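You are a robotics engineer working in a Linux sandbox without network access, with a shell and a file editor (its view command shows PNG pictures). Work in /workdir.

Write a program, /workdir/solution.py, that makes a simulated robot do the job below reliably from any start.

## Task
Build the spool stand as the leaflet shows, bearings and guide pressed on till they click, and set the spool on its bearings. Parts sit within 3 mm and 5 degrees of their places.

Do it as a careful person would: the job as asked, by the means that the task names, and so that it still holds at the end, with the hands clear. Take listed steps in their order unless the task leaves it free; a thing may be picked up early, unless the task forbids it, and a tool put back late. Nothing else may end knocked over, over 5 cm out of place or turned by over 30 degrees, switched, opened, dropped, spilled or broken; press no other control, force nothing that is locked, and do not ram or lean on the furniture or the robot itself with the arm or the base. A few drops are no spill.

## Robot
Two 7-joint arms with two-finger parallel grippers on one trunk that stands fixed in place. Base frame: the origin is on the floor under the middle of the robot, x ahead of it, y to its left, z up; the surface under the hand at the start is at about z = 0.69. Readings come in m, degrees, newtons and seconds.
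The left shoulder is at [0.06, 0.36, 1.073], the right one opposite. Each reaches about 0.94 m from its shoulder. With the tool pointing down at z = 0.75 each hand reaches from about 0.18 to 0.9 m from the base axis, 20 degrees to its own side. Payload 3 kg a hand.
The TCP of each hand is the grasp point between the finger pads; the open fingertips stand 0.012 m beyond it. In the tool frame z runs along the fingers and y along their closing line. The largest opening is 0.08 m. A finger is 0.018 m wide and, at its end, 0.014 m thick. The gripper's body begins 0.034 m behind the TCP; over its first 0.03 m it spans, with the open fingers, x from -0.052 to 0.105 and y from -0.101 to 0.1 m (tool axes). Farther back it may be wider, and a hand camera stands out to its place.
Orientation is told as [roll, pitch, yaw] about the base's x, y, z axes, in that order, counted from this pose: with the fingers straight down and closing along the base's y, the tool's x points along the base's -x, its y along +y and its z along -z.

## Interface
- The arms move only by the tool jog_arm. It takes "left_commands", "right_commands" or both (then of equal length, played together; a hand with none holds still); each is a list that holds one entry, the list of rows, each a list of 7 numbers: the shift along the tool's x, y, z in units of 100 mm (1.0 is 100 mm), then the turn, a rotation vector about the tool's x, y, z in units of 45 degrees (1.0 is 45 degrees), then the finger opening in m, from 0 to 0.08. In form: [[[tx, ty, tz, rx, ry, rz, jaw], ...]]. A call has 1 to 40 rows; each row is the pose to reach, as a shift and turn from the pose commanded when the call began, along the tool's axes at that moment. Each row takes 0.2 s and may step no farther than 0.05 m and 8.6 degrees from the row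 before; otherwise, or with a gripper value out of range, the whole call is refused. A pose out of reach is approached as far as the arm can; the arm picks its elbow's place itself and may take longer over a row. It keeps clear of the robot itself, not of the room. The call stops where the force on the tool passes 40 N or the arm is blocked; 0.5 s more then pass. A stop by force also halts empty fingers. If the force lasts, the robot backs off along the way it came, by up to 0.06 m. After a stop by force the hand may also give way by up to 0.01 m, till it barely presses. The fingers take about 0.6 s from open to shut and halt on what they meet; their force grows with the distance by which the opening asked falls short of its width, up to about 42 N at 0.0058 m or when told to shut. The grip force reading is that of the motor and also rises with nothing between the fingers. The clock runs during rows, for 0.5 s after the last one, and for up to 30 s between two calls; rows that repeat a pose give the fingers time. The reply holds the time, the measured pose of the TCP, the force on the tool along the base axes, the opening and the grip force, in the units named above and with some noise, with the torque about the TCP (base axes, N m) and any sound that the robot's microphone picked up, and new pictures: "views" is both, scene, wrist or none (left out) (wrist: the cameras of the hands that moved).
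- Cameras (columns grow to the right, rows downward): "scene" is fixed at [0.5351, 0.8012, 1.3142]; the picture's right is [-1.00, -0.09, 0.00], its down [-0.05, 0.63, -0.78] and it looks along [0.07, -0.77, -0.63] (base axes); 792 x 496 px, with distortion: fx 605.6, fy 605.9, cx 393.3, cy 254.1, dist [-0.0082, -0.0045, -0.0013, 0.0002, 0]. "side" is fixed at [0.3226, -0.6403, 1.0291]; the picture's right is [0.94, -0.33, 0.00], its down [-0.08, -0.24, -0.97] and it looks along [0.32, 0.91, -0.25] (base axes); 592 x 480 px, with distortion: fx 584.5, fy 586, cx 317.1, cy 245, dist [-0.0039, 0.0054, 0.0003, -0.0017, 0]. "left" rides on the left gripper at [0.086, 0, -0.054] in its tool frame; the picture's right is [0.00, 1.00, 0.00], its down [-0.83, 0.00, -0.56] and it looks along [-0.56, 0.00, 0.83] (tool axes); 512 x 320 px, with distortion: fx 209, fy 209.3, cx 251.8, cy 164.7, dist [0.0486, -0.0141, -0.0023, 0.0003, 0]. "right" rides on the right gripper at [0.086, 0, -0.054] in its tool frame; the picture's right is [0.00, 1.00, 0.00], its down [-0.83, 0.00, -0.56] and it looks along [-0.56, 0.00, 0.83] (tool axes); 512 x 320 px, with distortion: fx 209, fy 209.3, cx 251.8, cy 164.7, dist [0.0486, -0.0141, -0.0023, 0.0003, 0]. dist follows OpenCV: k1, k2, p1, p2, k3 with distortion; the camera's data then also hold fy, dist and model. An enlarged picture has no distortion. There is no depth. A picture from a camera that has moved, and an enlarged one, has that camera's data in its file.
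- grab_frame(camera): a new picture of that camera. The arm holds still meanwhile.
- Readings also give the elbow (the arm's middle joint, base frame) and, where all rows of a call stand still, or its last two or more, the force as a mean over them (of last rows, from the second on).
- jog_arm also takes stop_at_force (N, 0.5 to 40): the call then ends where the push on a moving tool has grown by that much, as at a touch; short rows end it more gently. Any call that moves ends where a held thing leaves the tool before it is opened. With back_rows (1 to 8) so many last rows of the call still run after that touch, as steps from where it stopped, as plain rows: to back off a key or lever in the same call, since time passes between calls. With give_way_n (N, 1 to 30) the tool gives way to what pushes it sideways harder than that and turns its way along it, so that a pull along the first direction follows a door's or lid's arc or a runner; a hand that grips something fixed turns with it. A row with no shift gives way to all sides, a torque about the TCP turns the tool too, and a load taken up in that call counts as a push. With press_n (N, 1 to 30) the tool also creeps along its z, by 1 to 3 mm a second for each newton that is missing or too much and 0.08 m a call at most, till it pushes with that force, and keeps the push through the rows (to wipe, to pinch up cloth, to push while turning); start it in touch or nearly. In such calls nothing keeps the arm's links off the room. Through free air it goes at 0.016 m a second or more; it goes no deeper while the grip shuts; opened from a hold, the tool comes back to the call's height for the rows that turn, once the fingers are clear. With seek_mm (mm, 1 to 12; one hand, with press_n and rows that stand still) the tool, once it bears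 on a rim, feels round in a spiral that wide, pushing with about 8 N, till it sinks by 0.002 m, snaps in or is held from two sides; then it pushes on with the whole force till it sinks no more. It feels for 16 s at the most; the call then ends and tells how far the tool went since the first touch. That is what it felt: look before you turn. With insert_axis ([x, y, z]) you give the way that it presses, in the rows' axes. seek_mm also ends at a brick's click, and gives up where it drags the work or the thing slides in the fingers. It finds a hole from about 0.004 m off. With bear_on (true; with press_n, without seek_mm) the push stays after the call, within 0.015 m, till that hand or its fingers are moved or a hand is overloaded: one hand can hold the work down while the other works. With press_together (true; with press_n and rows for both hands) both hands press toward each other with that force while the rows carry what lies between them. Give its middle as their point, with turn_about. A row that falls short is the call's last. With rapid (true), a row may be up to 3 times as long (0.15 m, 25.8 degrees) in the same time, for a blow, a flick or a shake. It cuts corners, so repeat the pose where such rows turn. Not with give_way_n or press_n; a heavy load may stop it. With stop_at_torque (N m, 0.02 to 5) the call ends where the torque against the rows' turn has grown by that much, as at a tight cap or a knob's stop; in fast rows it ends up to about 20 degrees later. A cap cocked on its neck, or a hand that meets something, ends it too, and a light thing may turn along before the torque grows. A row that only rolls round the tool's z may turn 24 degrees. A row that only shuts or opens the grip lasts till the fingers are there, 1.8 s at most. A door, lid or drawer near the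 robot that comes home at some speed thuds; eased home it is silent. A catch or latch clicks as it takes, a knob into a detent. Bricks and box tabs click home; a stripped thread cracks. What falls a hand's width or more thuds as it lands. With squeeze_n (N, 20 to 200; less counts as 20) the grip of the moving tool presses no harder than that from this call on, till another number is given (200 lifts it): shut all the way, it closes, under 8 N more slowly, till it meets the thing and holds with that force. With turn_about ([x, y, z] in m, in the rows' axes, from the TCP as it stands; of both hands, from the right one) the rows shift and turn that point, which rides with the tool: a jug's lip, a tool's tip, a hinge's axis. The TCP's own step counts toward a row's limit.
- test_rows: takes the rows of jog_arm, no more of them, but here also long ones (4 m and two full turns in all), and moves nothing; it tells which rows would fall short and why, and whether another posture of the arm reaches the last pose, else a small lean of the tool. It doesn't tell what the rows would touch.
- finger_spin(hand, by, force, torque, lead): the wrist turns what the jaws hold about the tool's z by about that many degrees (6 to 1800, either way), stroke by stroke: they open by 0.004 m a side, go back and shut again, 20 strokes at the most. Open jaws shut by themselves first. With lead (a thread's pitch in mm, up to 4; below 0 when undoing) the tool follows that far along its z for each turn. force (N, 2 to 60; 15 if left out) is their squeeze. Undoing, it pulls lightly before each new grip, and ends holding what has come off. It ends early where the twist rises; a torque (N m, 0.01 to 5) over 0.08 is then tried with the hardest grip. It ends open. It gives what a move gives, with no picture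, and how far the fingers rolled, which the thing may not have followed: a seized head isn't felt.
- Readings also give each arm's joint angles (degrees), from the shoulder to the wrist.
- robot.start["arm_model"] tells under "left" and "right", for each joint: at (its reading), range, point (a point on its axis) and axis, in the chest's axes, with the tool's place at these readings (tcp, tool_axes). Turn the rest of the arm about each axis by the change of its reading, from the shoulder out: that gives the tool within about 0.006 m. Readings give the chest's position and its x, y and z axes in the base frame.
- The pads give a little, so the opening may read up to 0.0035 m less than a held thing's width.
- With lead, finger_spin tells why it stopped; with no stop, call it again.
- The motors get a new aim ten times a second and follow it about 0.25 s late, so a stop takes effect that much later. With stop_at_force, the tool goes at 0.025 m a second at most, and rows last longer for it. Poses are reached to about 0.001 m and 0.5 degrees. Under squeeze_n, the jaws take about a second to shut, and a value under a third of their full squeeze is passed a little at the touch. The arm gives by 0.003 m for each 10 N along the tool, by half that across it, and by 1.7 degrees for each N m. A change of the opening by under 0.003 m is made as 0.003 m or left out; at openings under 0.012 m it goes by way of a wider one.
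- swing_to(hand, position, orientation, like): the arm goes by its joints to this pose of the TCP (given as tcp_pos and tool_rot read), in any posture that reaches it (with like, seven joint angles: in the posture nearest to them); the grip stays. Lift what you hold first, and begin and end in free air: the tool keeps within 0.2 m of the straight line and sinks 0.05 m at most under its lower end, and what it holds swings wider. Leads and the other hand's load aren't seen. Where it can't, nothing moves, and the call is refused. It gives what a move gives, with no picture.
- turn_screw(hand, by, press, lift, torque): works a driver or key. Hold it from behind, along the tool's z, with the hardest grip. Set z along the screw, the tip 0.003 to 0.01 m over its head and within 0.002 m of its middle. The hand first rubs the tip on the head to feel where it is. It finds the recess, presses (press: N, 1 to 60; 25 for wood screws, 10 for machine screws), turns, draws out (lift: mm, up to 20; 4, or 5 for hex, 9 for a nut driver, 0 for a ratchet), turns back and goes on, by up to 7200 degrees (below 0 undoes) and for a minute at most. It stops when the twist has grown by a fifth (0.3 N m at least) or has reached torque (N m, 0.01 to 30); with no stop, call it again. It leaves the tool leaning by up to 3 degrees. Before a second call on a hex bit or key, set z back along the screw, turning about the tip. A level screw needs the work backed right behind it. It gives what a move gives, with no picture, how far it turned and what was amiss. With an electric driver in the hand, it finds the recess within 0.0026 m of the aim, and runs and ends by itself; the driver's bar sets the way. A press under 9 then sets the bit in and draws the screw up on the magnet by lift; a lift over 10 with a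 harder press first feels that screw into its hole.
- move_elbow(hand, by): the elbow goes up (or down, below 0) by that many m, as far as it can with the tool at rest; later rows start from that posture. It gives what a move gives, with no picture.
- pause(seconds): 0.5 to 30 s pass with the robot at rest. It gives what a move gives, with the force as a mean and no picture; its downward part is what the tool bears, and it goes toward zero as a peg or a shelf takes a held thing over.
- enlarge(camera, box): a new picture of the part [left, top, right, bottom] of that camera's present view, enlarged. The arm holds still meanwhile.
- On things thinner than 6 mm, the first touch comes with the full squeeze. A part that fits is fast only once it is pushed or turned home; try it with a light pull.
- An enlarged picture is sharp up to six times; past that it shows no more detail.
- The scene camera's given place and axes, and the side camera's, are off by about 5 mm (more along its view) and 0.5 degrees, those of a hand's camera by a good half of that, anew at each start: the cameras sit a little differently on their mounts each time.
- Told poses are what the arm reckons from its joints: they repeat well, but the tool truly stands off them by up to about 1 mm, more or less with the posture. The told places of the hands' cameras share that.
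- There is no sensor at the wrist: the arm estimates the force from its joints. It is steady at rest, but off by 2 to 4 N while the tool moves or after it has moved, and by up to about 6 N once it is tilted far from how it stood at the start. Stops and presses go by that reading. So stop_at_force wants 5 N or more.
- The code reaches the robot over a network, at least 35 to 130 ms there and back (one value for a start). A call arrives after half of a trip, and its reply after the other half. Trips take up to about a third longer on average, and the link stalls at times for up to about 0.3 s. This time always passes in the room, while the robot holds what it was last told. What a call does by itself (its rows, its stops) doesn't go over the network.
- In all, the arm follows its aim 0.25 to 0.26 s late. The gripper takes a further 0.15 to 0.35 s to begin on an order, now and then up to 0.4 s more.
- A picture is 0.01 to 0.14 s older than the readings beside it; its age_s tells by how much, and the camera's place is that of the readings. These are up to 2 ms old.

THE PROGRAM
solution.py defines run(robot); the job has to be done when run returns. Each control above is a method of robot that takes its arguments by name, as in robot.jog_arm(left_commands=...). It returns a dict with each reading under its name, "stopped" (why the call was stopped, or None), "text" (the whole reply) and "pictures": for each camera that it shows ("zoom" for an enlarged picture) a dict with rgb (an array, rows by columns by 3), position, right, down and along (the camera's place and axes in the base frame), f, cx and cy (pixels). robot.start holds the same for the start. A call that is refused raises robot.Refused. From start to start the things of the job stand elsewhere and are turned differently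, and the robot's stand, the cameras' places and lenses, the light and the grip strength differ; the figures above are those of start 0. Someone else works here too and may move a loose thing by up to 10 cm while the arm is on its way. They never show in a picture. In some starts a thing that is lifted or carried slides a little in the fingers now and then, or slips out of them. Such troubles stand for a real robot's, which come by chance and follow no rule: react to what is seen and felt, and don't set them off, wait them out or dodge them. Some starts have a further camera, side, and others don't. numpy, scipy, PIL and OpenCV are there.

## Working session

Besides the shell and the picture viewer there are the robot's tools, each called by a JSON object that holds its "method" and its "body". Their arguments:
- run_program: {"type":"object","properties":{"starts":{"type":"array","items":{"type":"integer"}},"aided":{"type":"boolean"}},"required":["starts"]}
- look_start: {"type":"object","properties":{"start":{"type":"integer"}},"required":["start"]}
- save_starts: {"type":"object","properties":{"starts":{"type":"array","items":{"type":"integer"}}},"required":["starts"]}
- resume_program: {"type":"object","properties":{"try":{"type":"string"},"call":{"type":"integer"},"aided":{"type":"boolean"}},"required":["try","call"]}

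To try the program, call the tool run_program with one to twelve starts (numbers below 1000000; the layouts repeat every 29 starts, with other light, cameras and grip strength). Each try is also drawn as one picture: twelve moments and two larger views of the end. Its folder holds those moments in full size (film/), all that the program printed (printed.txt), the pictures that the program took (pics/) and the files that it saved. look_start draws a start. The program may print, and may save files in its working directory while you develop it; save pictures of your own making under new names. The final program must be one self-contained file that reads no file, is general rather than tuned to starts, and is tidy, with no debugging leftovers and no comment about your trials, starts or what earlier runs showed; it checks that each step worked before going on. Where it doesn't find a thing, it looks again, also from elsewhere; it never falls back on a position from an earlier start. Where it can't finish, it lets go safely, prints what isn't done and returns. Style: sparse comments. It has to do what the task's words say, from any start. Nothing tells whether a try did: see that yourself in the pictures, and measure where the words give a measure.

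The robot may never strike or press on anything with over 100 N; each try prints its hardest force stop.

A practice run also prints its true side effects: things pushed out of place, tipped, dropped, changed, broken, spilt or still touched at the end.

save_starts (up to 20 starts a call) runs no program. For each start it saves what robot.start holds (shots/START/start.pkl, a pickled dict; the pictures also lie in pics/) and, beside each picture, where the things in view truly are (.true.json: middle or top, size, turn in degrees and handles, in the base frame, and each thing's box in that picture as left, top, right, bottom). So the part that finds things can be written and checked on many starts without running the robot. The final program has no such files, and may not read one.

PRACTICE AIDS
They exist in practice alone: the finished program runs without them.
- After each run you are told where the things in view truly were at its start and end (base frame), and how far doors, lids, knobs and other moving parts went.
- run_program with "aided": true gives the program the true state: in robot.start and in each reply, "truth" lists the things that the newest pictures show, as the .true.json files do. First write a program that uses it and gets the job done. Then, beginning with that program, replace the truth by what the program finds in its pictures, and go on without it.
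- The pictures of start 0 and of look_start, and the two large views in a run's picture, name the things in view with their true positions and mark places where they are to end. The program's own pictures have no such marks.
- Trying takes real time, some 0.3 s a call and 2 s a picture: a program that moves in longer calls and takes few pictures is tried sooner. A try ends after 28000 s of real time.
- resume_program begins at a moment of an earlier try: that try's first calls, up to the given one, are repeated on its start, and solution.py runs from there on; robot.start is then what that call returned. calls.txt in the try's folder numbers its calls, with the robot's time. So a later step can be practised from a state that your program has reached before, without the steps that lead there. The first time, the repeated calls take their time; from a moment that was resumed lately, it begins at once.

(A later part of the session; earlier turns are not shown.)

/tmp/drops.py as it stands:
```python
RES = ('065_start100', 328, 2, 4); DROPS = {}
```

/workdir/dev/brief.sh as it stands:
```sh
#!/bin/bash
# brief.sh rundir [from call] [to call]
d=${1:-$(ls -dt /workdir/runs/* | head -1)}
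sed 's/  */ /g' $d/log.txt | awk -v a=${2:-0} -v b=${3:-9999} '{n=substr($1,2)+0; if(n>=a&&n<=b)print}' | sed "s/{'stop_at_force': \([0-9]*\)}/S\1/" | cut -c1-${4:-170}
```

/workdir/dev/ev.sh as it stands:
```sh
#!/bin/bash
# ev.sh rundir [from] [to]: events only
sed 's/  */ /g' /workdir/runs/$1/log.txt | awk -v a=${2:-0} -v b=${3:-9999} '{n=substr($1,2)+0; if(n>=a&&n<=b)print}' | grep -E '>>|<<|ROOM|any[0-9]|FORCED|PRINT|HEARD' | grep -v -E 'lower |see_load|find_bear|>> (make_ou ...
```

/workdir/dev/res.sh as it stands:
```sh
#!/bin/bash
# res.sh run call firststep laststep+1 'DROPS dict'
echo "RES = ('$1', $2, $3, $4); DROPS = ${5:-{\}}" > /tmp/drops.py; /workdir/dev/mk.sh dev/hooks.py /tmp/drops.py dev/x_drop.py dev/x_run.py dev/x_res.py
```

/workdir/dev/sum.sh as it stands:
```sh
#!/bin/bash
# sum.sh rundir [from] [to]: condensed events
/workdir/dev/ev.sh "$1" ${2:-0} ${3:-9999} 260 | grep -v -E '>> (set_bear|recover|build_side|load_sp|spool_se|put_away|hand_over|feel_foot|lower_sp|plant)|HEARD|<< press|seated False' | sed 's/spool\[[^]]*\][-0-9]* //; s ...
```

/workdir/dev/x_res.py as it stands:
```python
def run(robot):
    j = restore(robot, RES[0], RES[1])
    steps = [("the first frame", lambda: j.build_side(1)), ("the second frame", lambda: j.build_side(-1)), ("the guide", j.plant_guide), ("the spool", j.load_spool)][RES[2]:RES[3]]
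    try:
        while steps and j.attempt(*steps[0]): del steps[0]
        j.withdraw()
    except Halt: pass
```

{"method": "resume_program", "body": {"try": "065_start93", "call": 276, "aided": true}}

```text
start 93: the program ran to its end; ended at 849 s after 74 calls; force stops 0; side effects: none; picture: runs/067_start93/film.png
truly, at the start (base frame, m): stand base middle [0.711, 0.027, 0.698], turned -171.0 degrees; side frame middle [0.507, 0.163, 0.699], turned -105.0 degrees; side frame middle [0.662, 0.179, 0.699], turned 18.0 degrees; sample spool middle [0.697, -0.184, 0.766], turned -27.0 degrees; ball bearing middle [0.556, 0.021, 0.705], turned -89.0 degrees; ball bearing middle [0.557, -0.032, 0.705], turned -89.0 degrees; ball bearing middle [0.558, -0.085, 0.705], turned -89.0 degrees; ball bearing middle [0.559, -0.138, 0.705], turned -89.0 degrees; filament guide middle [0.56, -0.191, 0.733], turned -89.0 degrees; spool cradle middle [0.697, -0.184, 0.698], turned -27.0 degrees; peg board middle [0.558, -0.085, 0.699], turned -89.0 degrees; leaflet middle [0.92, -0.022, 0.823], turned -90.0 degrees
truly, at the end (base frame, m): stand base middle [0.62, 0.214, 0.698], turned -166.0 degrees; side frame middle [0.637, 0.194, 0.721], turned -166.0 degrees; side frame middle [0.625, 0.24, 0.721], turned 14.0 degrees; sample spool middle [0.631, 0.217, 0.793], turned 14.0 degrees; ball bearing middle [0.677, 0.208, 0.724], turned -167.0 degrees; ball bearing middle [0.595, 0.188, 0.724], turned -167.0 degrees; ball bearing middle [0.586, 0.226, 0.724], turned 31.0 degrees; ball bearing middle [0.667, 0.247, 0.724], turned 23.0 degrees; filament guide middle [0.552, 0.197, 0.735], turned 15.0 degrees
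```

```bash
cd /workdir; dev/sum.sh 067_start93 | head -30; dev/res.sh 065_start98 441 2 4
```

```text
[276] >> move_aside guide
[276] >> pick left guide 0.026 
[291] any2 guide share 0.86 4.9s
[291] << make_out guide [558.74 485.12 694.61] [ 35.08 88.02 -40.54] True tilt 88
[291] >> move_aside guide
[291] >> pick left guide 0.036 
[305] any4 guide share 0.87 4.6s
[305] << make_out guide [567.76 441.74 685.95] [ -0.38 -0.63 103.17] False tilt 1
[305] >> pick left guide 0.034 
[321] << insert 8.4
[324] >> pick left spool 0.08 
[344] << seated True [1.61 0.5 0.75] [ -0.11 21.72 179.99]
```

{"method": "resume_program", "body": {"try": "065_start98", "call": 441, "aided": true}}

```text
start 98: the program ran to its end; ended at 1882 s after 265 calls; force stops 1, the hardest at 46 N; side effects: sp spool on the floor; picture: runs/068_start98/film.png
truly, at the start (base frame, m): stand base middle [0.755, 0.096, 0.698], turned -87.0 degrees; side frame middle [0.637, 0.295, 0.699], turned -91.0 degrees; side frame middle [0.744, 0.309, 0.699], turned -86.0 degrees; sample spool middle [0.769, -0.118, 0.766], turned -2.0 degrees; ball bearing middle [0.62, 0.157, 0.705], turned -82.0 degrees; ball bearing middle [0.627, 0.104, 0.705], turned -82.0 degrees; ball bearing middle [0.635, 0.052, 0.705], turned -82.0 degrees; ball bearing middle [0.642, -0.001, 0.705], turned -82.0 degrees; filament guide middle [0.65, -0.053, 0.733], turned -82.0 degrees; peg board middle [0.635, 0.052, 0.699], turned -82.0 degrees; spool cradle middle [0.769, -0.118, 0.698], turned -2.0 degrees
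truly, at the end (base frame, m): stand base middle [0.688, 0.322, 0.698], turned -77.0 degrees; side frame middle [0.662, 0.328, 0.721], turned 103.0 degrees; side frame middle [0.707, 0.338, 0.721], turned -77.0 degrees; sample spool middle [-1.905, 0.558, 0.07], turned 49.0 degrees; ball bearing middle [0.693, 0.378, 0.724], turned -79.0 degrees; ball bearing middle [0.712, 0.296, 0.724], turned -79.0 degrees; ball bearing middle [0.675, 0.288, 0.724], turned 103.0 degrees; ball bearing middle [0.656, 0.37, 0.724], turned 103.0 degrees; filament guide middle [0.703, 0.253, 0.735], turned -77.0 degrees; peg board middle [0.635, 0.052, 0.699], turned -82.0 degrees; leaflet middle [0.961, 0.057, 0.823], turned -91.0 degrees; spool cradle middle [0.769, -0.118, 0.698], turned -2.0 degrees
the guide: there is no getting at the guide
the guide: there is no getting at the guide
the guide: there is no getting at the guide
the guide: the left arm fell short
the guide: the left arm was stopped: stopped in row 2 (left hand): the force on the tool passed its limit at 46 N (the readings are from after the stop); the commanded pose is now the measured one
the guide: the guide slipped out of the left hand
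the guide: the guide slipped out of the left hand
the spool: no spool is in sight
```

```bash
cd /workdir; dev/sum.sh 068_start98 | head -30; dev/res.sh 065_start100 328 2 4
```

```text
[441] >> move_aside guide
[441] >> pick left guide 0.036 
[441] >> nudge guide
[441] >> pick left spool 0.08 
[456] any2 guide share 0.88 4.9s
[456] << make_out guide [688.53 -66.27 692.18] [-82.79 -2.09 -75.52] True tilt 83
[456] >> move_aside guide
[456] >> pick right guide 0.036 
[475] any4 guide share 0.88 5.2s
[475] << make_out guide [ 620.03 -155.11 693.34] [-83.21 1.51 58.66] True tilt 83
[475] >> move_aside guide
[475] >> pick left guide 0.036 
[478] >> nudge guide
[478] PRINT the guide: there is no getting at the guide
[496] any16 guide share 0.93 4.7s
[496] << make_out guide [ 619.52 -156.08 693.43] [ 84.05 -2.1 -121.22] True tilt 84
[496] ROOM spool[656 608 760]-2/tilt0 base[683 324 706]-78 guide[ 620 -156 693]-121/tilt84 next table[ 548 -196 690]0
[496] >> move_aside guide
[496] >> pick left guide 0.036 
[500] >> nudge guide
[500] PRINT the guide: there is no getting at the guide
[517] any28 guide share 0.94 5.5s
[517] << make_out guide [ 619.35 -155.93 693.69] [ 83.94 -1.41 -121.26] True tilt 84
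[517] ROOM spool[656 608 760]-2/tilt0 base[683 324 706]-78 guide[ 619 -156 694]-121/tilt84 next table[ 548 -196 690]0
[517] >> move_aside guide
[517] >> pick left guide 0.036 
[521] >> nudge guide
[521] PRINT the guide: there is no getting at the guide
[539] any36 guide share 0.90 5.0s
[539] << make_out guide [ 614.46 -149.93 703.72] [ 75.23 -6.81 -121.47] True tilt 75
```

{"method": "resume_program", "body": {"try": "065_start100", "call": 328, "aided": true}}

```text
start 100: the program ran to its end; ended at 1087 s after 94 calls; force stops 0; side effects: sp guide on the floor; picture: runs/069_start100/film.png
truly, at the start (base frame, m): stand base middle [0.798, -0.075, 0.698], turned -147.0 degrees; side frame middle [0.601, 0.175, 0.699], turned -93.0 degrees; side frame middle [0.748, 0.109, 0.699], turned -135.0 degrees; sample spool middle [0.775, -0.268, 0.766], turned -9.0 degrees; ball bearing middle [0.619, -0.03, 0.705], turned -87.0 degrees; ball bearing middle [0.623, -0.083, 0.705], turned -87.0 degrees; ball bearing middle [0.626, -0.136, 0.705], turned -87.0 degrees; ball bearing middle [0.629, -0.189, 0.705], turned -87.0 degrees; filament guide middle [0.632, -0.242, 0.733], turned -87.0 degrees; peg board middle [0.626, -0.136, 0.699], turned -87.0 degrees; spool cradle middle [0.775, -0.268, 0.698], turned -9.0 degrees
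truly, at the end (base frame, m): stand base middle [0.672, 0.126, 0.698], turned -146.0 degrees; side frame middle [0.694, 0.114, 0.721], turned -146.0 degrees; side frame middle [0.669, 0.151, 0.721], turned 34.0 degrees; sample spool middle [0.65, 0.4, 0.76], turned -90.0 degrees; ball bearing middle [0.727, 0.141, 0.724], turned -154.0 degrees; ball bearing middle [0.657, 0.094, 0.724], turned -154.0 degrees; ball bearing middle [0.636, 0.124, 0.724], turned 29.0 degrees; ball bearing middle [0.706, 0.171, 0.724], turned 28.0 degrees; filament guide middle [0.5, -0.338, 0.008], turned 165.0 degrees
the guide: the guide is not to be made out
the guide: no guide is in sight
the guide: no guide is in sight
the guide: no guide is in sight
the guide: no guide is in sight
the guide: no guide is in sight
```

```bash
cd /workdir; dev/sum.sh 069_start100 | head -40
```

```text
[328] >> move_aside guide
[328] >> pick left guide 0.036 
[328] >> nudge guide
[328] >> pick right spool 0.08 
[339] << near 0.44 0.94 [0.03 0.76]
[354] any4 guide share 0.92 5.9s
[354] << make_out guide [ 661.67 -232.83 693.64] [ 84.35 -0.28 121.38] True tilt 84
[354] >> move_aside guide
[354] >> pick right guide 0.026 
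[376] any6 guide share 0.00 0.0s
[376] PRINT the guide: the guide is not to be made out
[388] ROOM spool[646 398 760]91/tilt0 base[672 126 706]-146 next table[ 552 -348 690]0
[388] PRINT the guide: no guide is in sight
[396] ROOM spool[648 400 760]90/tilt0 base[672 127 706]-146 next table[ 548 -348 690]0
[396] PRINT the guide: no guide is in sight
[405] ROOM spool[648 401 760]91/tilt0 base[672 126 706]-146 next table[ 548 -348 690]0
[405] PRINT the guide: no guide is in sight
[413] ROOM spool[649 400 760]90/tilt0 base[673 127 706]-146 next table[ 548 -348 690]0
[413] PRINT the guide: no guide is in sight
[422] ROOM spool[647 398 760]91/tilt0 base[672 127 706]-146 next table[ 548 -348 690]0
[422] PRINT the guide: no guide is in sight
```

```bash
cd /workdir; dev/sum.sh 068_start98 539 | head -50; dev/brief.sh runs/069_start100 354 377 170
```

```text
[539] any36 guide share 0.90 5.0s
[539] << make_out guide [ 614.46 -149.93 703.72] [ 75.23 -6.81 -121.47] True tilt 75
[539] ROOM base[683 323 706]-78 guide[ 614 -150 704]-121/tilt75 next table[ 548 -196 690]0
[539] >> move_aside guide
[539] >> pick left guide 0.036 
[543] << near 0.61 0.87 [0.02 5.98]
[554] PRINT the guide: the left arm fell short
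[562] PRINT the guide: the left arm was stopped: stopped in row 2 (left hand): the force on the tool passed its limit at 46 N (the readings are from after the stop); the 
[579] any45 guide share 0.92 4.8s
[579] << make_out guide [657.18 599.44 695.4 ] [-87.6 0.54 -90.62] True tilt 88
[579] ROOM base[683 324 706]-78 guide[657 599 695]-91/tilt88 next table[ 548 -196 690]0
[579] >> move_aside guide
[579] >> pick left guide 0.036 
[593] any47 guide share 0.85 3.3s
[593] << make_out guide [614.09 612.87 697.72] [88.58 -3.65 74.6 ] True tilt 89
[593] >> move_aside guide
[593] >> pick left guide 0.036 
[607] any49 guide share 0.85 4.7s
[607] << make_out guide [614.67 611.68 697.35] [87.98 -3.48 75.84] True tilt 88
[607] >> move_aside guide
[607] >> pick left guide 0.036 
[621] any51 guide share 0.83 4.3s
[621] << make_out guide [689.23 592.67 698.04] [-86.63 -5.47 76.3 ] True tilt 87
[621] >> move_aside guide
[621] >> pick left guide 0.036 
[630] PRINT the guide: the guide slipped out of the left hand
[644] any59 guide share 0.94 4.3s
[644] << make_out guide [692.79 614.01 693.55] [ 3.18 88.82 -148.56] True tilt 89
[644] ROOM base[683 323 706]-78 guide[693 614 694]-149/tilt89 next table[ 548 -196 690]0
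[644] >> move_aside guide
[644] >> pick left guide 0.036 
[653] PRINT the guide: the guide slipped out of the left hand
[667] any67 guide share 0.94 4.5s
[667] << make_out guide [693.26 625.18 693.32] [ 1.79 88.89 -137.92] True tilt 89
[667] ROOM base[683 324 706]-78 guide[693 625 693]-138/tilt89 next table[ 548 -196 690]0
[667] >> move_aside guide
[667] >> pick left guide 0.036 
[683] any69 guide share 0.83 4.6s
[683] << make_out guide [667.34 598.29 686.7 ] [ -0.26 -0.79 116.85] False tilt 1
[683] >> pick left guide 0.034 
[694] << near 0.64 0.85 [0.02 5.62]
[703] << insert 8.6
[706] PRINT the spool: no spool is in sight
[354] any4 guide share 0.92 5.9s
[354] << make_out guide [ 661.67 -232.83 693.64] rpy[ 84.35 -0.28 121.38] True tilt 84
[354] >> move_aside guide
[354] >> pick right guide 0.026 
[355] jog l t=910.9 [474.7 416.5 982.7] [ 0. -1.5 -20. ] F [1. 1.6 0.1] w 0.0799 q [-57 148 -5] 
[356] jog l t=913.1 [ 452.5 500.2 1000.4] [ 0. 0.2 -0.2] F [1. 2.6 1. ] w 0.0799 q [-56 146 3] 
[356] off [2.5 0.2 0.4] 0.3
[357] jog l t=914.3 [450.8 500.8 999.4] [ 0. 0.2 -0.2] F [0. 0.9 0.3] w 0.0799 q [-56 147 3] 
[358] jog l t=915.4 [ 450.2 499.6 1000.6] [-0.1 -0.3 0.3] F [1.6 1. 0.1] w 0.0799 q [-56 147 4] 
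[359] jog r t=916.5 [ 419.8 -480. 1020.1] [ 0. -0.1 0.3] F [ 0. -1. -0.4] w 0.0799 q [ 41 152 -39] 
[360] jog r t=923.9 [ 692.1 -211.9 742.2] [-0.1 -5.7 31.6] F [ 0.4 -0.8 0.3] w 0.0262 q [ 18 104 -2] 
[360] off [-1.3 1.7 -0.1] 0.2
[361] jog r t=925.0 [ 693.1 -213.8 742.3] [-0.1 -5.7 31.6] F [ 0.6 -0.2 0. ] w 0.0262 q [ 18 104 -2] 
[362] fit5 teal share 0.87 [ 662.15 -232.23 694.22] rpy[ 84.5 0.49 121.16] moved [0.27 0.51 0.77] [ 0.15 -0.14 -0.79]
[363] jog r t=926.4 [ 693.9 -212.9 735.4] [ 0. -5.6 31.1] F [-0.7 -0.5 0.1] w 0.0262 q [ 17 103 -2] 
[363] >> lower right 
[364] jog r t=929.5 [ 694.4 -212.9 705.8] [ 0. -5.6 31.1] F [-0.4 -1.5 -0.3] w 0.0262 q [ 16 101 -1] S10 
[364] << lower 0.47
[365] jog r t=931.1 [ 694.3 -212.9 705.8] [ 0. -5.6 31.1] F [-0.3 -1.6 -0.5] w 0.0092 q [ 16 101 -1] 
[366] jog r t=932.9 [ 693.8 -213.3 731.3] [ 0. -5.6 31.1] F [-0.3 -0.1 -0.1] w 0.0092 q [ 17 103 -2] 
[366] >> put_away right
[366] >> set_down right 
[366] !! set_down the right hand has no room there
[366] >> set_down right 
[366] !! set_down the right hand has no room there
[366] >> set_down right 
[367] jog r t=937.7 [ 546.4 -137.1 728.2] [ 0.3 -5.5 61.1] F [ 0.4 -1.2 0.6] w 0.0092 q [ 21 126 -11] 
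[367] >> lower right 6 0.0015
[368] jog r t=941.7 [ 546.8 -137.7 705.6] [ 0.3 -5.5 61.1] F [ 0. -0.3 0.6] w 0.0092 q [ 18 124 -9] S6 stopped in row 17 (right hand): touch
[368] << lower 10.45
[369] jog r t=943.3 [ 545.9 -137.5 705.6] [ 0.3 -5.5 61.1] F [-0.1 -0.3 0.4] w 0.0251 q [ 18 124 -9] HEARD {'heard': 'thud, thud, thud'} heard: thud, thud, thud
[370] jog r t=944.9 [ 546.5 -137.8 735.1] [ 0.3 -5.5 61.1] F [-1.4 -0.8 0.3] w 0.0251 q [ 21 127 -11] 
[371] jog r t=952.3 [ 420.3 -481. 1019.4] [-0.1 0.1 0.1] F [-0.5 0.5 -0.2] w 0.0251 q [ 14 153 -24] 
[372] jog r t=953.5 [ 420.8 -480.3 1020.3] [-0.1 0.1 0.1] F [-0.8 0.7 -0.4] w 0.0251 q [ 14 152 -24] 
[372] >> make_out guide
[373] jog l t=962.2 [ 553.4 -129.9 862.4] [ 0.2 -0.4 -29.8] F [ 0.2 1. -0.7] w 0.0799 q [-7 92 11] 
[374] jog l t=962.9 [ 553.4 -129.8 862.5] [ 0.2 -0.4 -29.8] F [-0.2 0.8 -0.5] w 0.0799 q [-7 92 11] 
[374] off [3.4 0.2 2.5] 0.5
[375] jog l t=964.1 [ 550. -130.4 860.3] [ 0.1 0.1 -29.8] F [1.4 1.1 0.7] w 0.0799 q [-7 92 11] 
[376] any6 guide share 0.00 0.0s
[376] !! make_out the guide is not to be made out
[376] !! move_aside the guide is not to be made out
[376] !! plant_guide the guide is not to be made out
[376] PRINT the guide: the guide is not to be made out
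[376] >> recover 
[377] jog l t=965.4 [ 550. -130.3 860.2] [ 0.1 0.1 -29.8] F [1. 1.1 0.8] w 0.0799 q [-7 92 11] 
```

View /workdir/runs/069_start100/film.png

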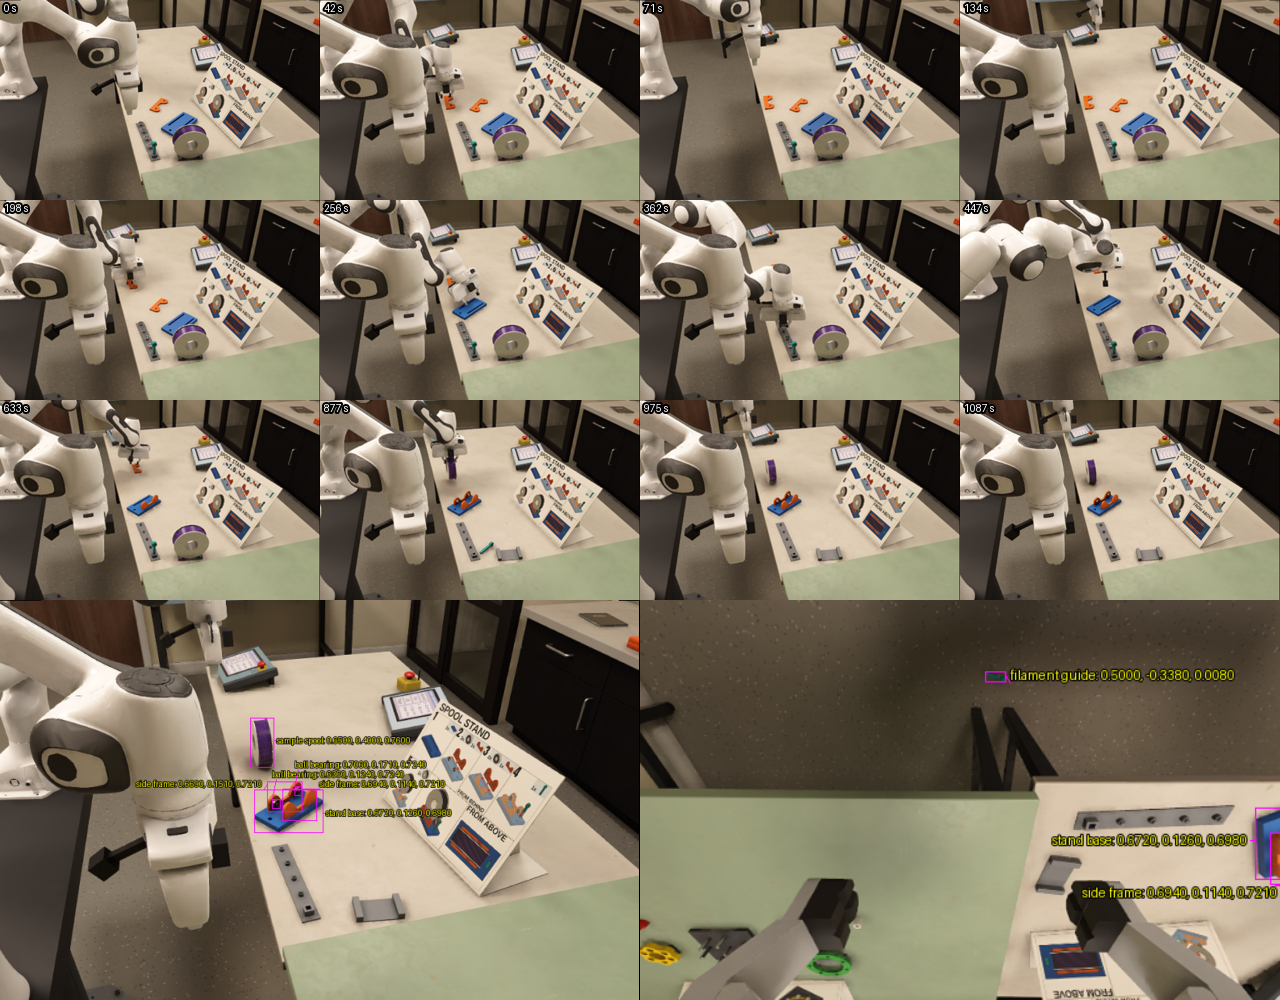

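```bash
cd /workdir; dev/brief.sh runs/068_start98 441 456 150 | grep -v ' off '; echo ...; dev/brief.sh runs/068_start98 517 562 150 | grep -v ' off '
```

```text
[441] >> plant_guide
[441] >> move_aside guide
[441] >> pick left guide 0.036 
[441] !! pick the left hand has no room there
[441] >> nudge guide
[441] >> pick left spool 0.08 
[442] jog l t=1150.7 [ 755.3 -119.7 865.6] [ 0.1 -29.9 -2.4] F [ 2.6 -0.5 -1.1] w 0.0794 q [-13 64 46] 
[443] fit1 purple share 0.98 [ 767.18 -119.12 765.63] rpy[ 0. 0. -1.36] moved [-0.87 0.36 -0.37] [0. 0. 0.95]
[444] jog l t=1152.1 [ 754.6 -119.3 857.4] [ 0. -29.9 -1.4] F [ 3.2 0.8 -0.4] w 0.0794 q [-14 63 48] 
[444] >> lower left 
[445] jog l t=1156.1 [ 755. -119.5 811.1] [ 0. -29.9 -1.4] F [1.1 0.6 0.1] w 0.0794 q [-14 60 49] S10 
[445] << lower -0.3
[446] jog l t=1157.7 [ 755. -119.3 811. ] [ -0.1 -29.9 -1.4] F [0.9 0.9 0. ] w 0.0458 q [-14 60 49] 
[447] jog l t=1159.5 [ 754.4 -119.5 835.8] [ 0. -29.8 -1.4] F [ 0.9 -0.9 -4. ] w 0.0458 q [-14 62 48] 
[447] >> put_away left
[447] >> set_down left 
[448] jog l t=1168.6 [699.6 575. 825.3] [ 1.2 -0.6 -1. ] F [ 2.5 -1.2 -4.8] w 0.0458 q [ -2 98 -20] 
[449] jog l t=1170.2 [671.7 608.5 824.9] [ 0.1 0.1 -1. ] F [ 1. 1.2 -3.9] w 0.0458 q [ -2 101 -24] 
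[449] >> lower left 6 0.0015
[450] jog l t=1174.1 [671.9 608.9 805.7] [ 0. 0.1 -1.5] F [ 2.4 0.6 -3.9] w 0.0458 q [ -2 100 -25] S6 stopped in row 17 (left hand): touch
[450] << lower 12.65
[451] jog l t=1175.7 [671.7 608. 805.8] [ 0. 0.2 -1.5] F [ 2.7 1. -1.6] w 0.0619 q [ -2 100 -25] 
[452] jog l t=1177.3 [671.5 608.2 835.2] [ 0. 0.2 -1.5] F [ 3.1 0.9 -1.2] w 0.0619 q [ -2 101 -25] 
[452] >> make_out guide
[453] jog l t=1178.5 [671.4 608.4 860.2] [ 0. 0.2 -1.5] F [ 1.7 -0.1 -1.4] w 0.0619 q [ -2 101 -25] 
[454] jog l t=1187.5 [731.2 -56.6 860. ] [ 0. -0.1 -60. ] F [ 3.1 0.9 -1.2] w 0.0799 q [ 13 52 -23] 
[455] jog l t=1188.5 [731.3 -56.3 859.9] [ 0. -0.2 -60. ] F [ 3.2 0.9 -1.3] w 0.0799 q [ 13 52 -23] 
[456] any2 guide share 0.88 4.9s
[456] << make_out guide [688.53 -66.27 692.18] rpy[-82.79 -2.09 -75.52] True tilt 83
[456] >> move_aside guide
[456] >> pick right guide 0.036 
...
[517] any28 guide share 0.94 5.5s
[517] << make_out guide [ 619.35 -155.93 693.69] rpy[ 83.94 -1.41 -121.26] True tilt 84
[517] ROOM spool[656 608 760]-2/tilt0 base[683 324 706]-78 guide[ 619 -156 694]-121/tilt84 next table[ 548 -196 690]0
[517] >> plant_guide
[517] >> move_aside guide
[517] >> pick left guide 0.036 
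[518] jog l t=1396.1 [ 571.4 -126.3 859.7] [ 0. -0.2 -30.1] F [ 1.8 0.2 -1.8] w 0.0798 q [-18 88 4] 
[519] jog l t=1405.3 [ 564.8 -121.6 758.8] [ 12.3 36.7 -179.6] F [3.6 1.9 0.1] w 0.0361 q [-38 100 -63] 
[520] jog l t=1407.9 [ 563.2 -121.7 743.2] [ 0. 36. 148.7] F [0.5 0.7 1.1] w 0.0361 q [-39 94 -76] 
[521] fit29 teal share 0.87 [ 620.51 -155.03 687.37] rpy[ 80.56 1.06 -121.19] moved [-1.53 -6.2 -1.19] [-3.38 0.4 -2.44]
[521] !! pick the left hand has no room there
[521] >> nudge guide
[521] !! move_aside there is no getting at the guide
[521] !! plant_guide there is no getting at the guide
[521] PRINT the guide: there is no getting at the guide
[521] >> recover False
[522] jog l t=1409.9 [ 563.3 -121.7 743.2] [ 0. 36. 148.7] F [0.5 0.8 1.1] w 0.0481 q [-39 94 -76] 
[523] jog l t=1411.7 [ 533. -103.2 790.9] [ 0. 36. 148.7] F [ 1.6 0.3 -0.8] w 0.0481 q [-46 108 -81] 
[524] mov l t=1414.0 [ 533.4 -103.3 791.4] [ 0.1 35.9 148.7] F [ 1.8 -0.8 -1.2] w 0.0481 q [ -16 119 -162] {'hand': 'left', 'by': 0.2} left hand out o
[525] mov r t=1415.0 [ 420.3 -480.1 1020.2] [ 0. -0.1 0. ] F [-1.9 1. -2.1] w 0.08 q [ 0 153 -18] {'hand': 'right', 'by': 0.2} right hand out of reach
[525] >> look_round
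[526] jog l t=1416.6 [ 532.9 -103.4 900.3] [ 0. 35.9 148.7] F [ 1.7 0.4 -1.1] w 0.0481 q [ -23 124 -162] 
[527] jog l t=1423.2 [550.8 103.3 973.5] [ 4.4 -8. -55.6] F [ 2.5 0. -1.5] w 0.08 q [-76 129 -48] 
[528] jog l t=1426.4 [ 558.2 180. 1040. ] [-0.1 -0.3 0. ] F [ 0.8 -0.2 -0.8] w 0.08 q [-95 123 -3] 
[529] jog l t=1427.6 [ 560.7 179.9 1040. ] [0.1 0.1 0. ] F [ 0. 0.1 -0.3] w 0.08 q [-94 122 -3] 
[530] jog r t=1432.9 [ 560.2 -180.1 1038.4] [-0.1 -0.1 0. ] F [ 0. -0.1 -2.4] w 0.08 q [ 22 124 19] 
[531] jog r t=1434.1 [ 560.3 -180.2 1040.1] [0.2 0.4 0. ] F [-1.4 0.9 -3. ] w 0.08 q [ 22 124 19] 
[533] fit30 blue share 0.39 [682.47 322.28 706. ] rpy[ 0. 0. 102.14] moved [ 1.29 -3.1 0. ] [ 0. 0. -7.86]
[533] fit31 blue share 0.48 [682.46 322.27 706. ] rpy[ 0. 0. -77.87] moved [-1.29 3.09 0. ] [ 0. 0. -7.87]
[533] fit32 blue share 0.44 [686.08 322.14 706. ] rpy[ 0. 0. 102.33] moved [-0.07 -6.44 0. ] [ 0. 0. -7.67]
[533] fit33 blue share 0.53 [686.06 322.13 706. ] rpy[ 0. 0. -77.64] moved [0.07 6.42 0. ] [ 0. 0. -7.64]
[534] fit34 blue share 0.48 [683.23 323.11 706. ] rpy[ 0. 0. -77.79] moved [-1.57 -2.55 0. ] [ 0. 0. -0.15]
[535] fit35 teal share 0.00 [ 568. -124. 656.61] rpy[0. 0. 0.] moved [0. 0. 0.] [0. 0. 0.]
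[536] jog r t=1445.6 [ 419.5 -480.1 1021.1] [-0.1 0. -0.3] F [ 0.7 -0.1 -1.5] w 0.08 q [ 0 153 -18] 
[537] jog r t=1446.8 [ 419.6 -479.9 1019.8] [0.2 0.5 0.2] F [ 1. -0.5 -0.8] w 0.08 q [ 0 152 -18] 
[537] >> make_out guide
[538] jog l t=1452.3 [ 568.6 -123.7 859.6] [ 0. 0.1 -60. ] F [ 1. 0.8 -1.2] w 0.08 q [-43 87 -37] 
[539] any36 guide share 0.90 5.0s
[539] << make_out guide [ 614.46 -149.93 703.72] rpy[ 75.23 -6.81 -121.47] True tilt 75
[539] ROOM base[683 323 706]-78 guide[ 614 -150 704]-121/tilt75 next table[ 548 -196 690]0
[539] >> plant_guide
[539] >> move_aside guide
[539] >> pick left guide 0.036 
[540] jog l t=1459.1 [ 568.6 -123.7 859.5] [ 0. 0.1 -60. ] F [ 1. 0.9 -1.2] w 0.08 q [-43 87 -37] 
[541] jog l t=1468.3 [ 563. -114.3 764.6] [ -0.2 27.2 148.5] F [2.2 0.7 0. ] w 0.0364 q [ -10 108 -154] 
[542] jog l t=1469.2 [ 562.9 -114.3 764.5] [ -0.2 27.2 148.5] F [ 2.2 0.7 -0.1] w 0.0364 q [ -10 108 -154] 
[543] fit37 teal share 0.61 [ 611.72 -150.61 691.87] rpy[ 76.62 -2.36 -120.54] moved [ 0.59 -12.12 -1.14] [ 1.46 1.98 -4.1 ]
[543] << near 0.61 0.87 [0.02 5.98]
[543] fit38 teal share 0.89 [ 621.06 -156.13 687.87] rpy[ 75.25 -1.11 -120.99] moved [-0.05 -0.38 -0.09] [-1.26 -0.04 0.11]
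[544] jog l t=1471.9 [ 568. -122.9 739.7] [ -0.3 28.2 149. ] F [2.3 0.7 0.1] w 0.0364 q [ -11 104 -152] 
[544] >> lower left 
[545] jog l t=1474.7 [ 567.8 -122.8 712.5] [ -0.3 28.2 149. ] F [2.4 0.5 0.3] w 0.0364 q [ -11 102 -151] S10 
[545] << lower -0.62
[546] jog l t=1476.3 [ 567.8 -122.9 712.6] [ -0.3 28.2 149. ] F [2.2 0.4 0.5] w 0.0096 q [ -11 102 -151] 
[547] jog l t=1478.2 [ 567.2 -123. 737.9] [ -0.3 28.2 149. ] F [2.2 0.1 0.1] w 0.0096 q [ -11 104 -156] 
[547] >> put_away left
[547] >> set_down left 
[548] jog l t=1485.5 [775. 406.1 776.5] [ 19. -28.1 -56.7] F [ 0.1 0.7 -0.1] w 0.0096 q [ 9 97 -118] 
[549] jog l t=1488.7 [660.6 600.9 783. ] [ 2.1 -46.7 -1.6] F [ 3.8 -1.8 11.2] w 0.0096 q [ 14 106 -160] 
[550] mov l t=1489.9 [660.4 601.3 783. ] [ 1.8 -46.7 -1.6] F [ 3.3 0.3 11.1] w 0.0096 q [ 2 108 -150] {'hand': 'left', 'by': 0.2} left hand out of rea
[551] jog l t=1491.1 [662.1 601. 783.3] [ 1.8 -47. -1.7] F [ 4.3 1.3 23.5] w 0.0096 q [ 2 108 -150] 
[552] mov l t=1492.0 [662. 600.9 783.3] [ 1.9 -47. -1.7] F [ 4.3 1.2 23.4] w 0.0096 q [ 2 108 -150] {'hand': 'left', 'by': 0.2} left hand out of reach
[553] jog l t=1493.2 [662.5 600.1 783. ] [ 1.8 -46.8 -2. ] F [ 6.3 2.1 33.5] w 0.0096 q [ 2 107 -150] 
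[554] mov l t=1494.1 [662.5 600.1 783. ] [ 1.8 -46.8 -2. ] F [ 6.3 2.1 33.6] w 0.0096 q [ 2 107 -150] {'hand': 'left', 'by': 0.2} left hand out of rea
[554] !! set_down the left arm fell short
[554] !! put_away the left arm fell short
[554] !! move_aside the left arm fell short
[554] !! plant_guide the left arm fell short
[554] PRINT the guide: the left arm fell short
[554] >> recover False
[555] jog l t=1496.0 [659.4 599.1 790.5] [ -2.2 -49.5 1.4] F [ 2.9 0.6 10.2] w 0.0096 q [ 2 110 -149] 
[556] mov l t=1496.9 [659.4 599.1 790.5] [ -2.2 -49.5 1.5] F [ 3. 0.6 10. ] w 0.0096 q [ 2 110 -149] {'hand': 'left', 'by': 0.2} left hand out of reac
[557] mov r t=1497.8 [ 419.6 -479.9 1020. ] [0.2 0.5 0.2] F [ 0.1 0.5 -3. ] w 0.08 q [ 0 152 -18] {'hand': 'right', 'by': 0.2} right hand out of reach
[557] >> put_away left
[557] >> set_down left 
[558] jog l t=1499.5 [662.4 599.7 783.3] [ 1.5 -46.9 -1.9] F [ 4.4 1.1 23.2] w 0.0096 q [ 1 108 -149] 
[559] mov l t=1500.4 [662.4 599.7 783.3] [ 1.6 -46.9 -1.9] F [ 4.5 1.1 23.2] w 0.0096 q [ 1 108 -149] {'hand': 'left', 'by': 0.2} left hand out of rea
[560] jog l t=1501.6 [662. 600.9 782.7] [ 2.1 -46.9 -1.8] F [ 6.1 1.2 34. ] w 0.0096 q [ 1 108 -150] 
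[561] mov l t=1502.6 [662. 601. 782.7] [ 2.1 -46.9 -1.7] F [ 6.1 1.1 34.1] w 0.0096 q [ 1 108 -150] {'hand': 'left', 'by': 0.2} left hand out of reach
[562] jog l t=1503.5 [662.7 603.9 783.1] [ 1.6 -47.4 -1.3] F [2.1 1.3 2.1] w 0.0096 q [ 0 108 -150] stopped in row 2 (left hand): the force on the too
[562] !! set_down the left arm was stopped: stopped in row 2 (left hand): the force on the tool passed its limit at 46 N (the readings are from after 
[562] !! put_away the left arm was stopped: stopped in row 2 (left hand): the force on the tool passed its limit at 46 N (the readings are from after 
[562] !! recover the left arm was stopped: stopped in row 2 (left hand): the force on the tool passed its limit at 46 N (the readings are from after t
[562] PRINT the guide: the left arm was stopped: stopped in row 2 (left hand): the force on the tool passed its limit at 46 N (the readings are from a
[562] >> recover False
```

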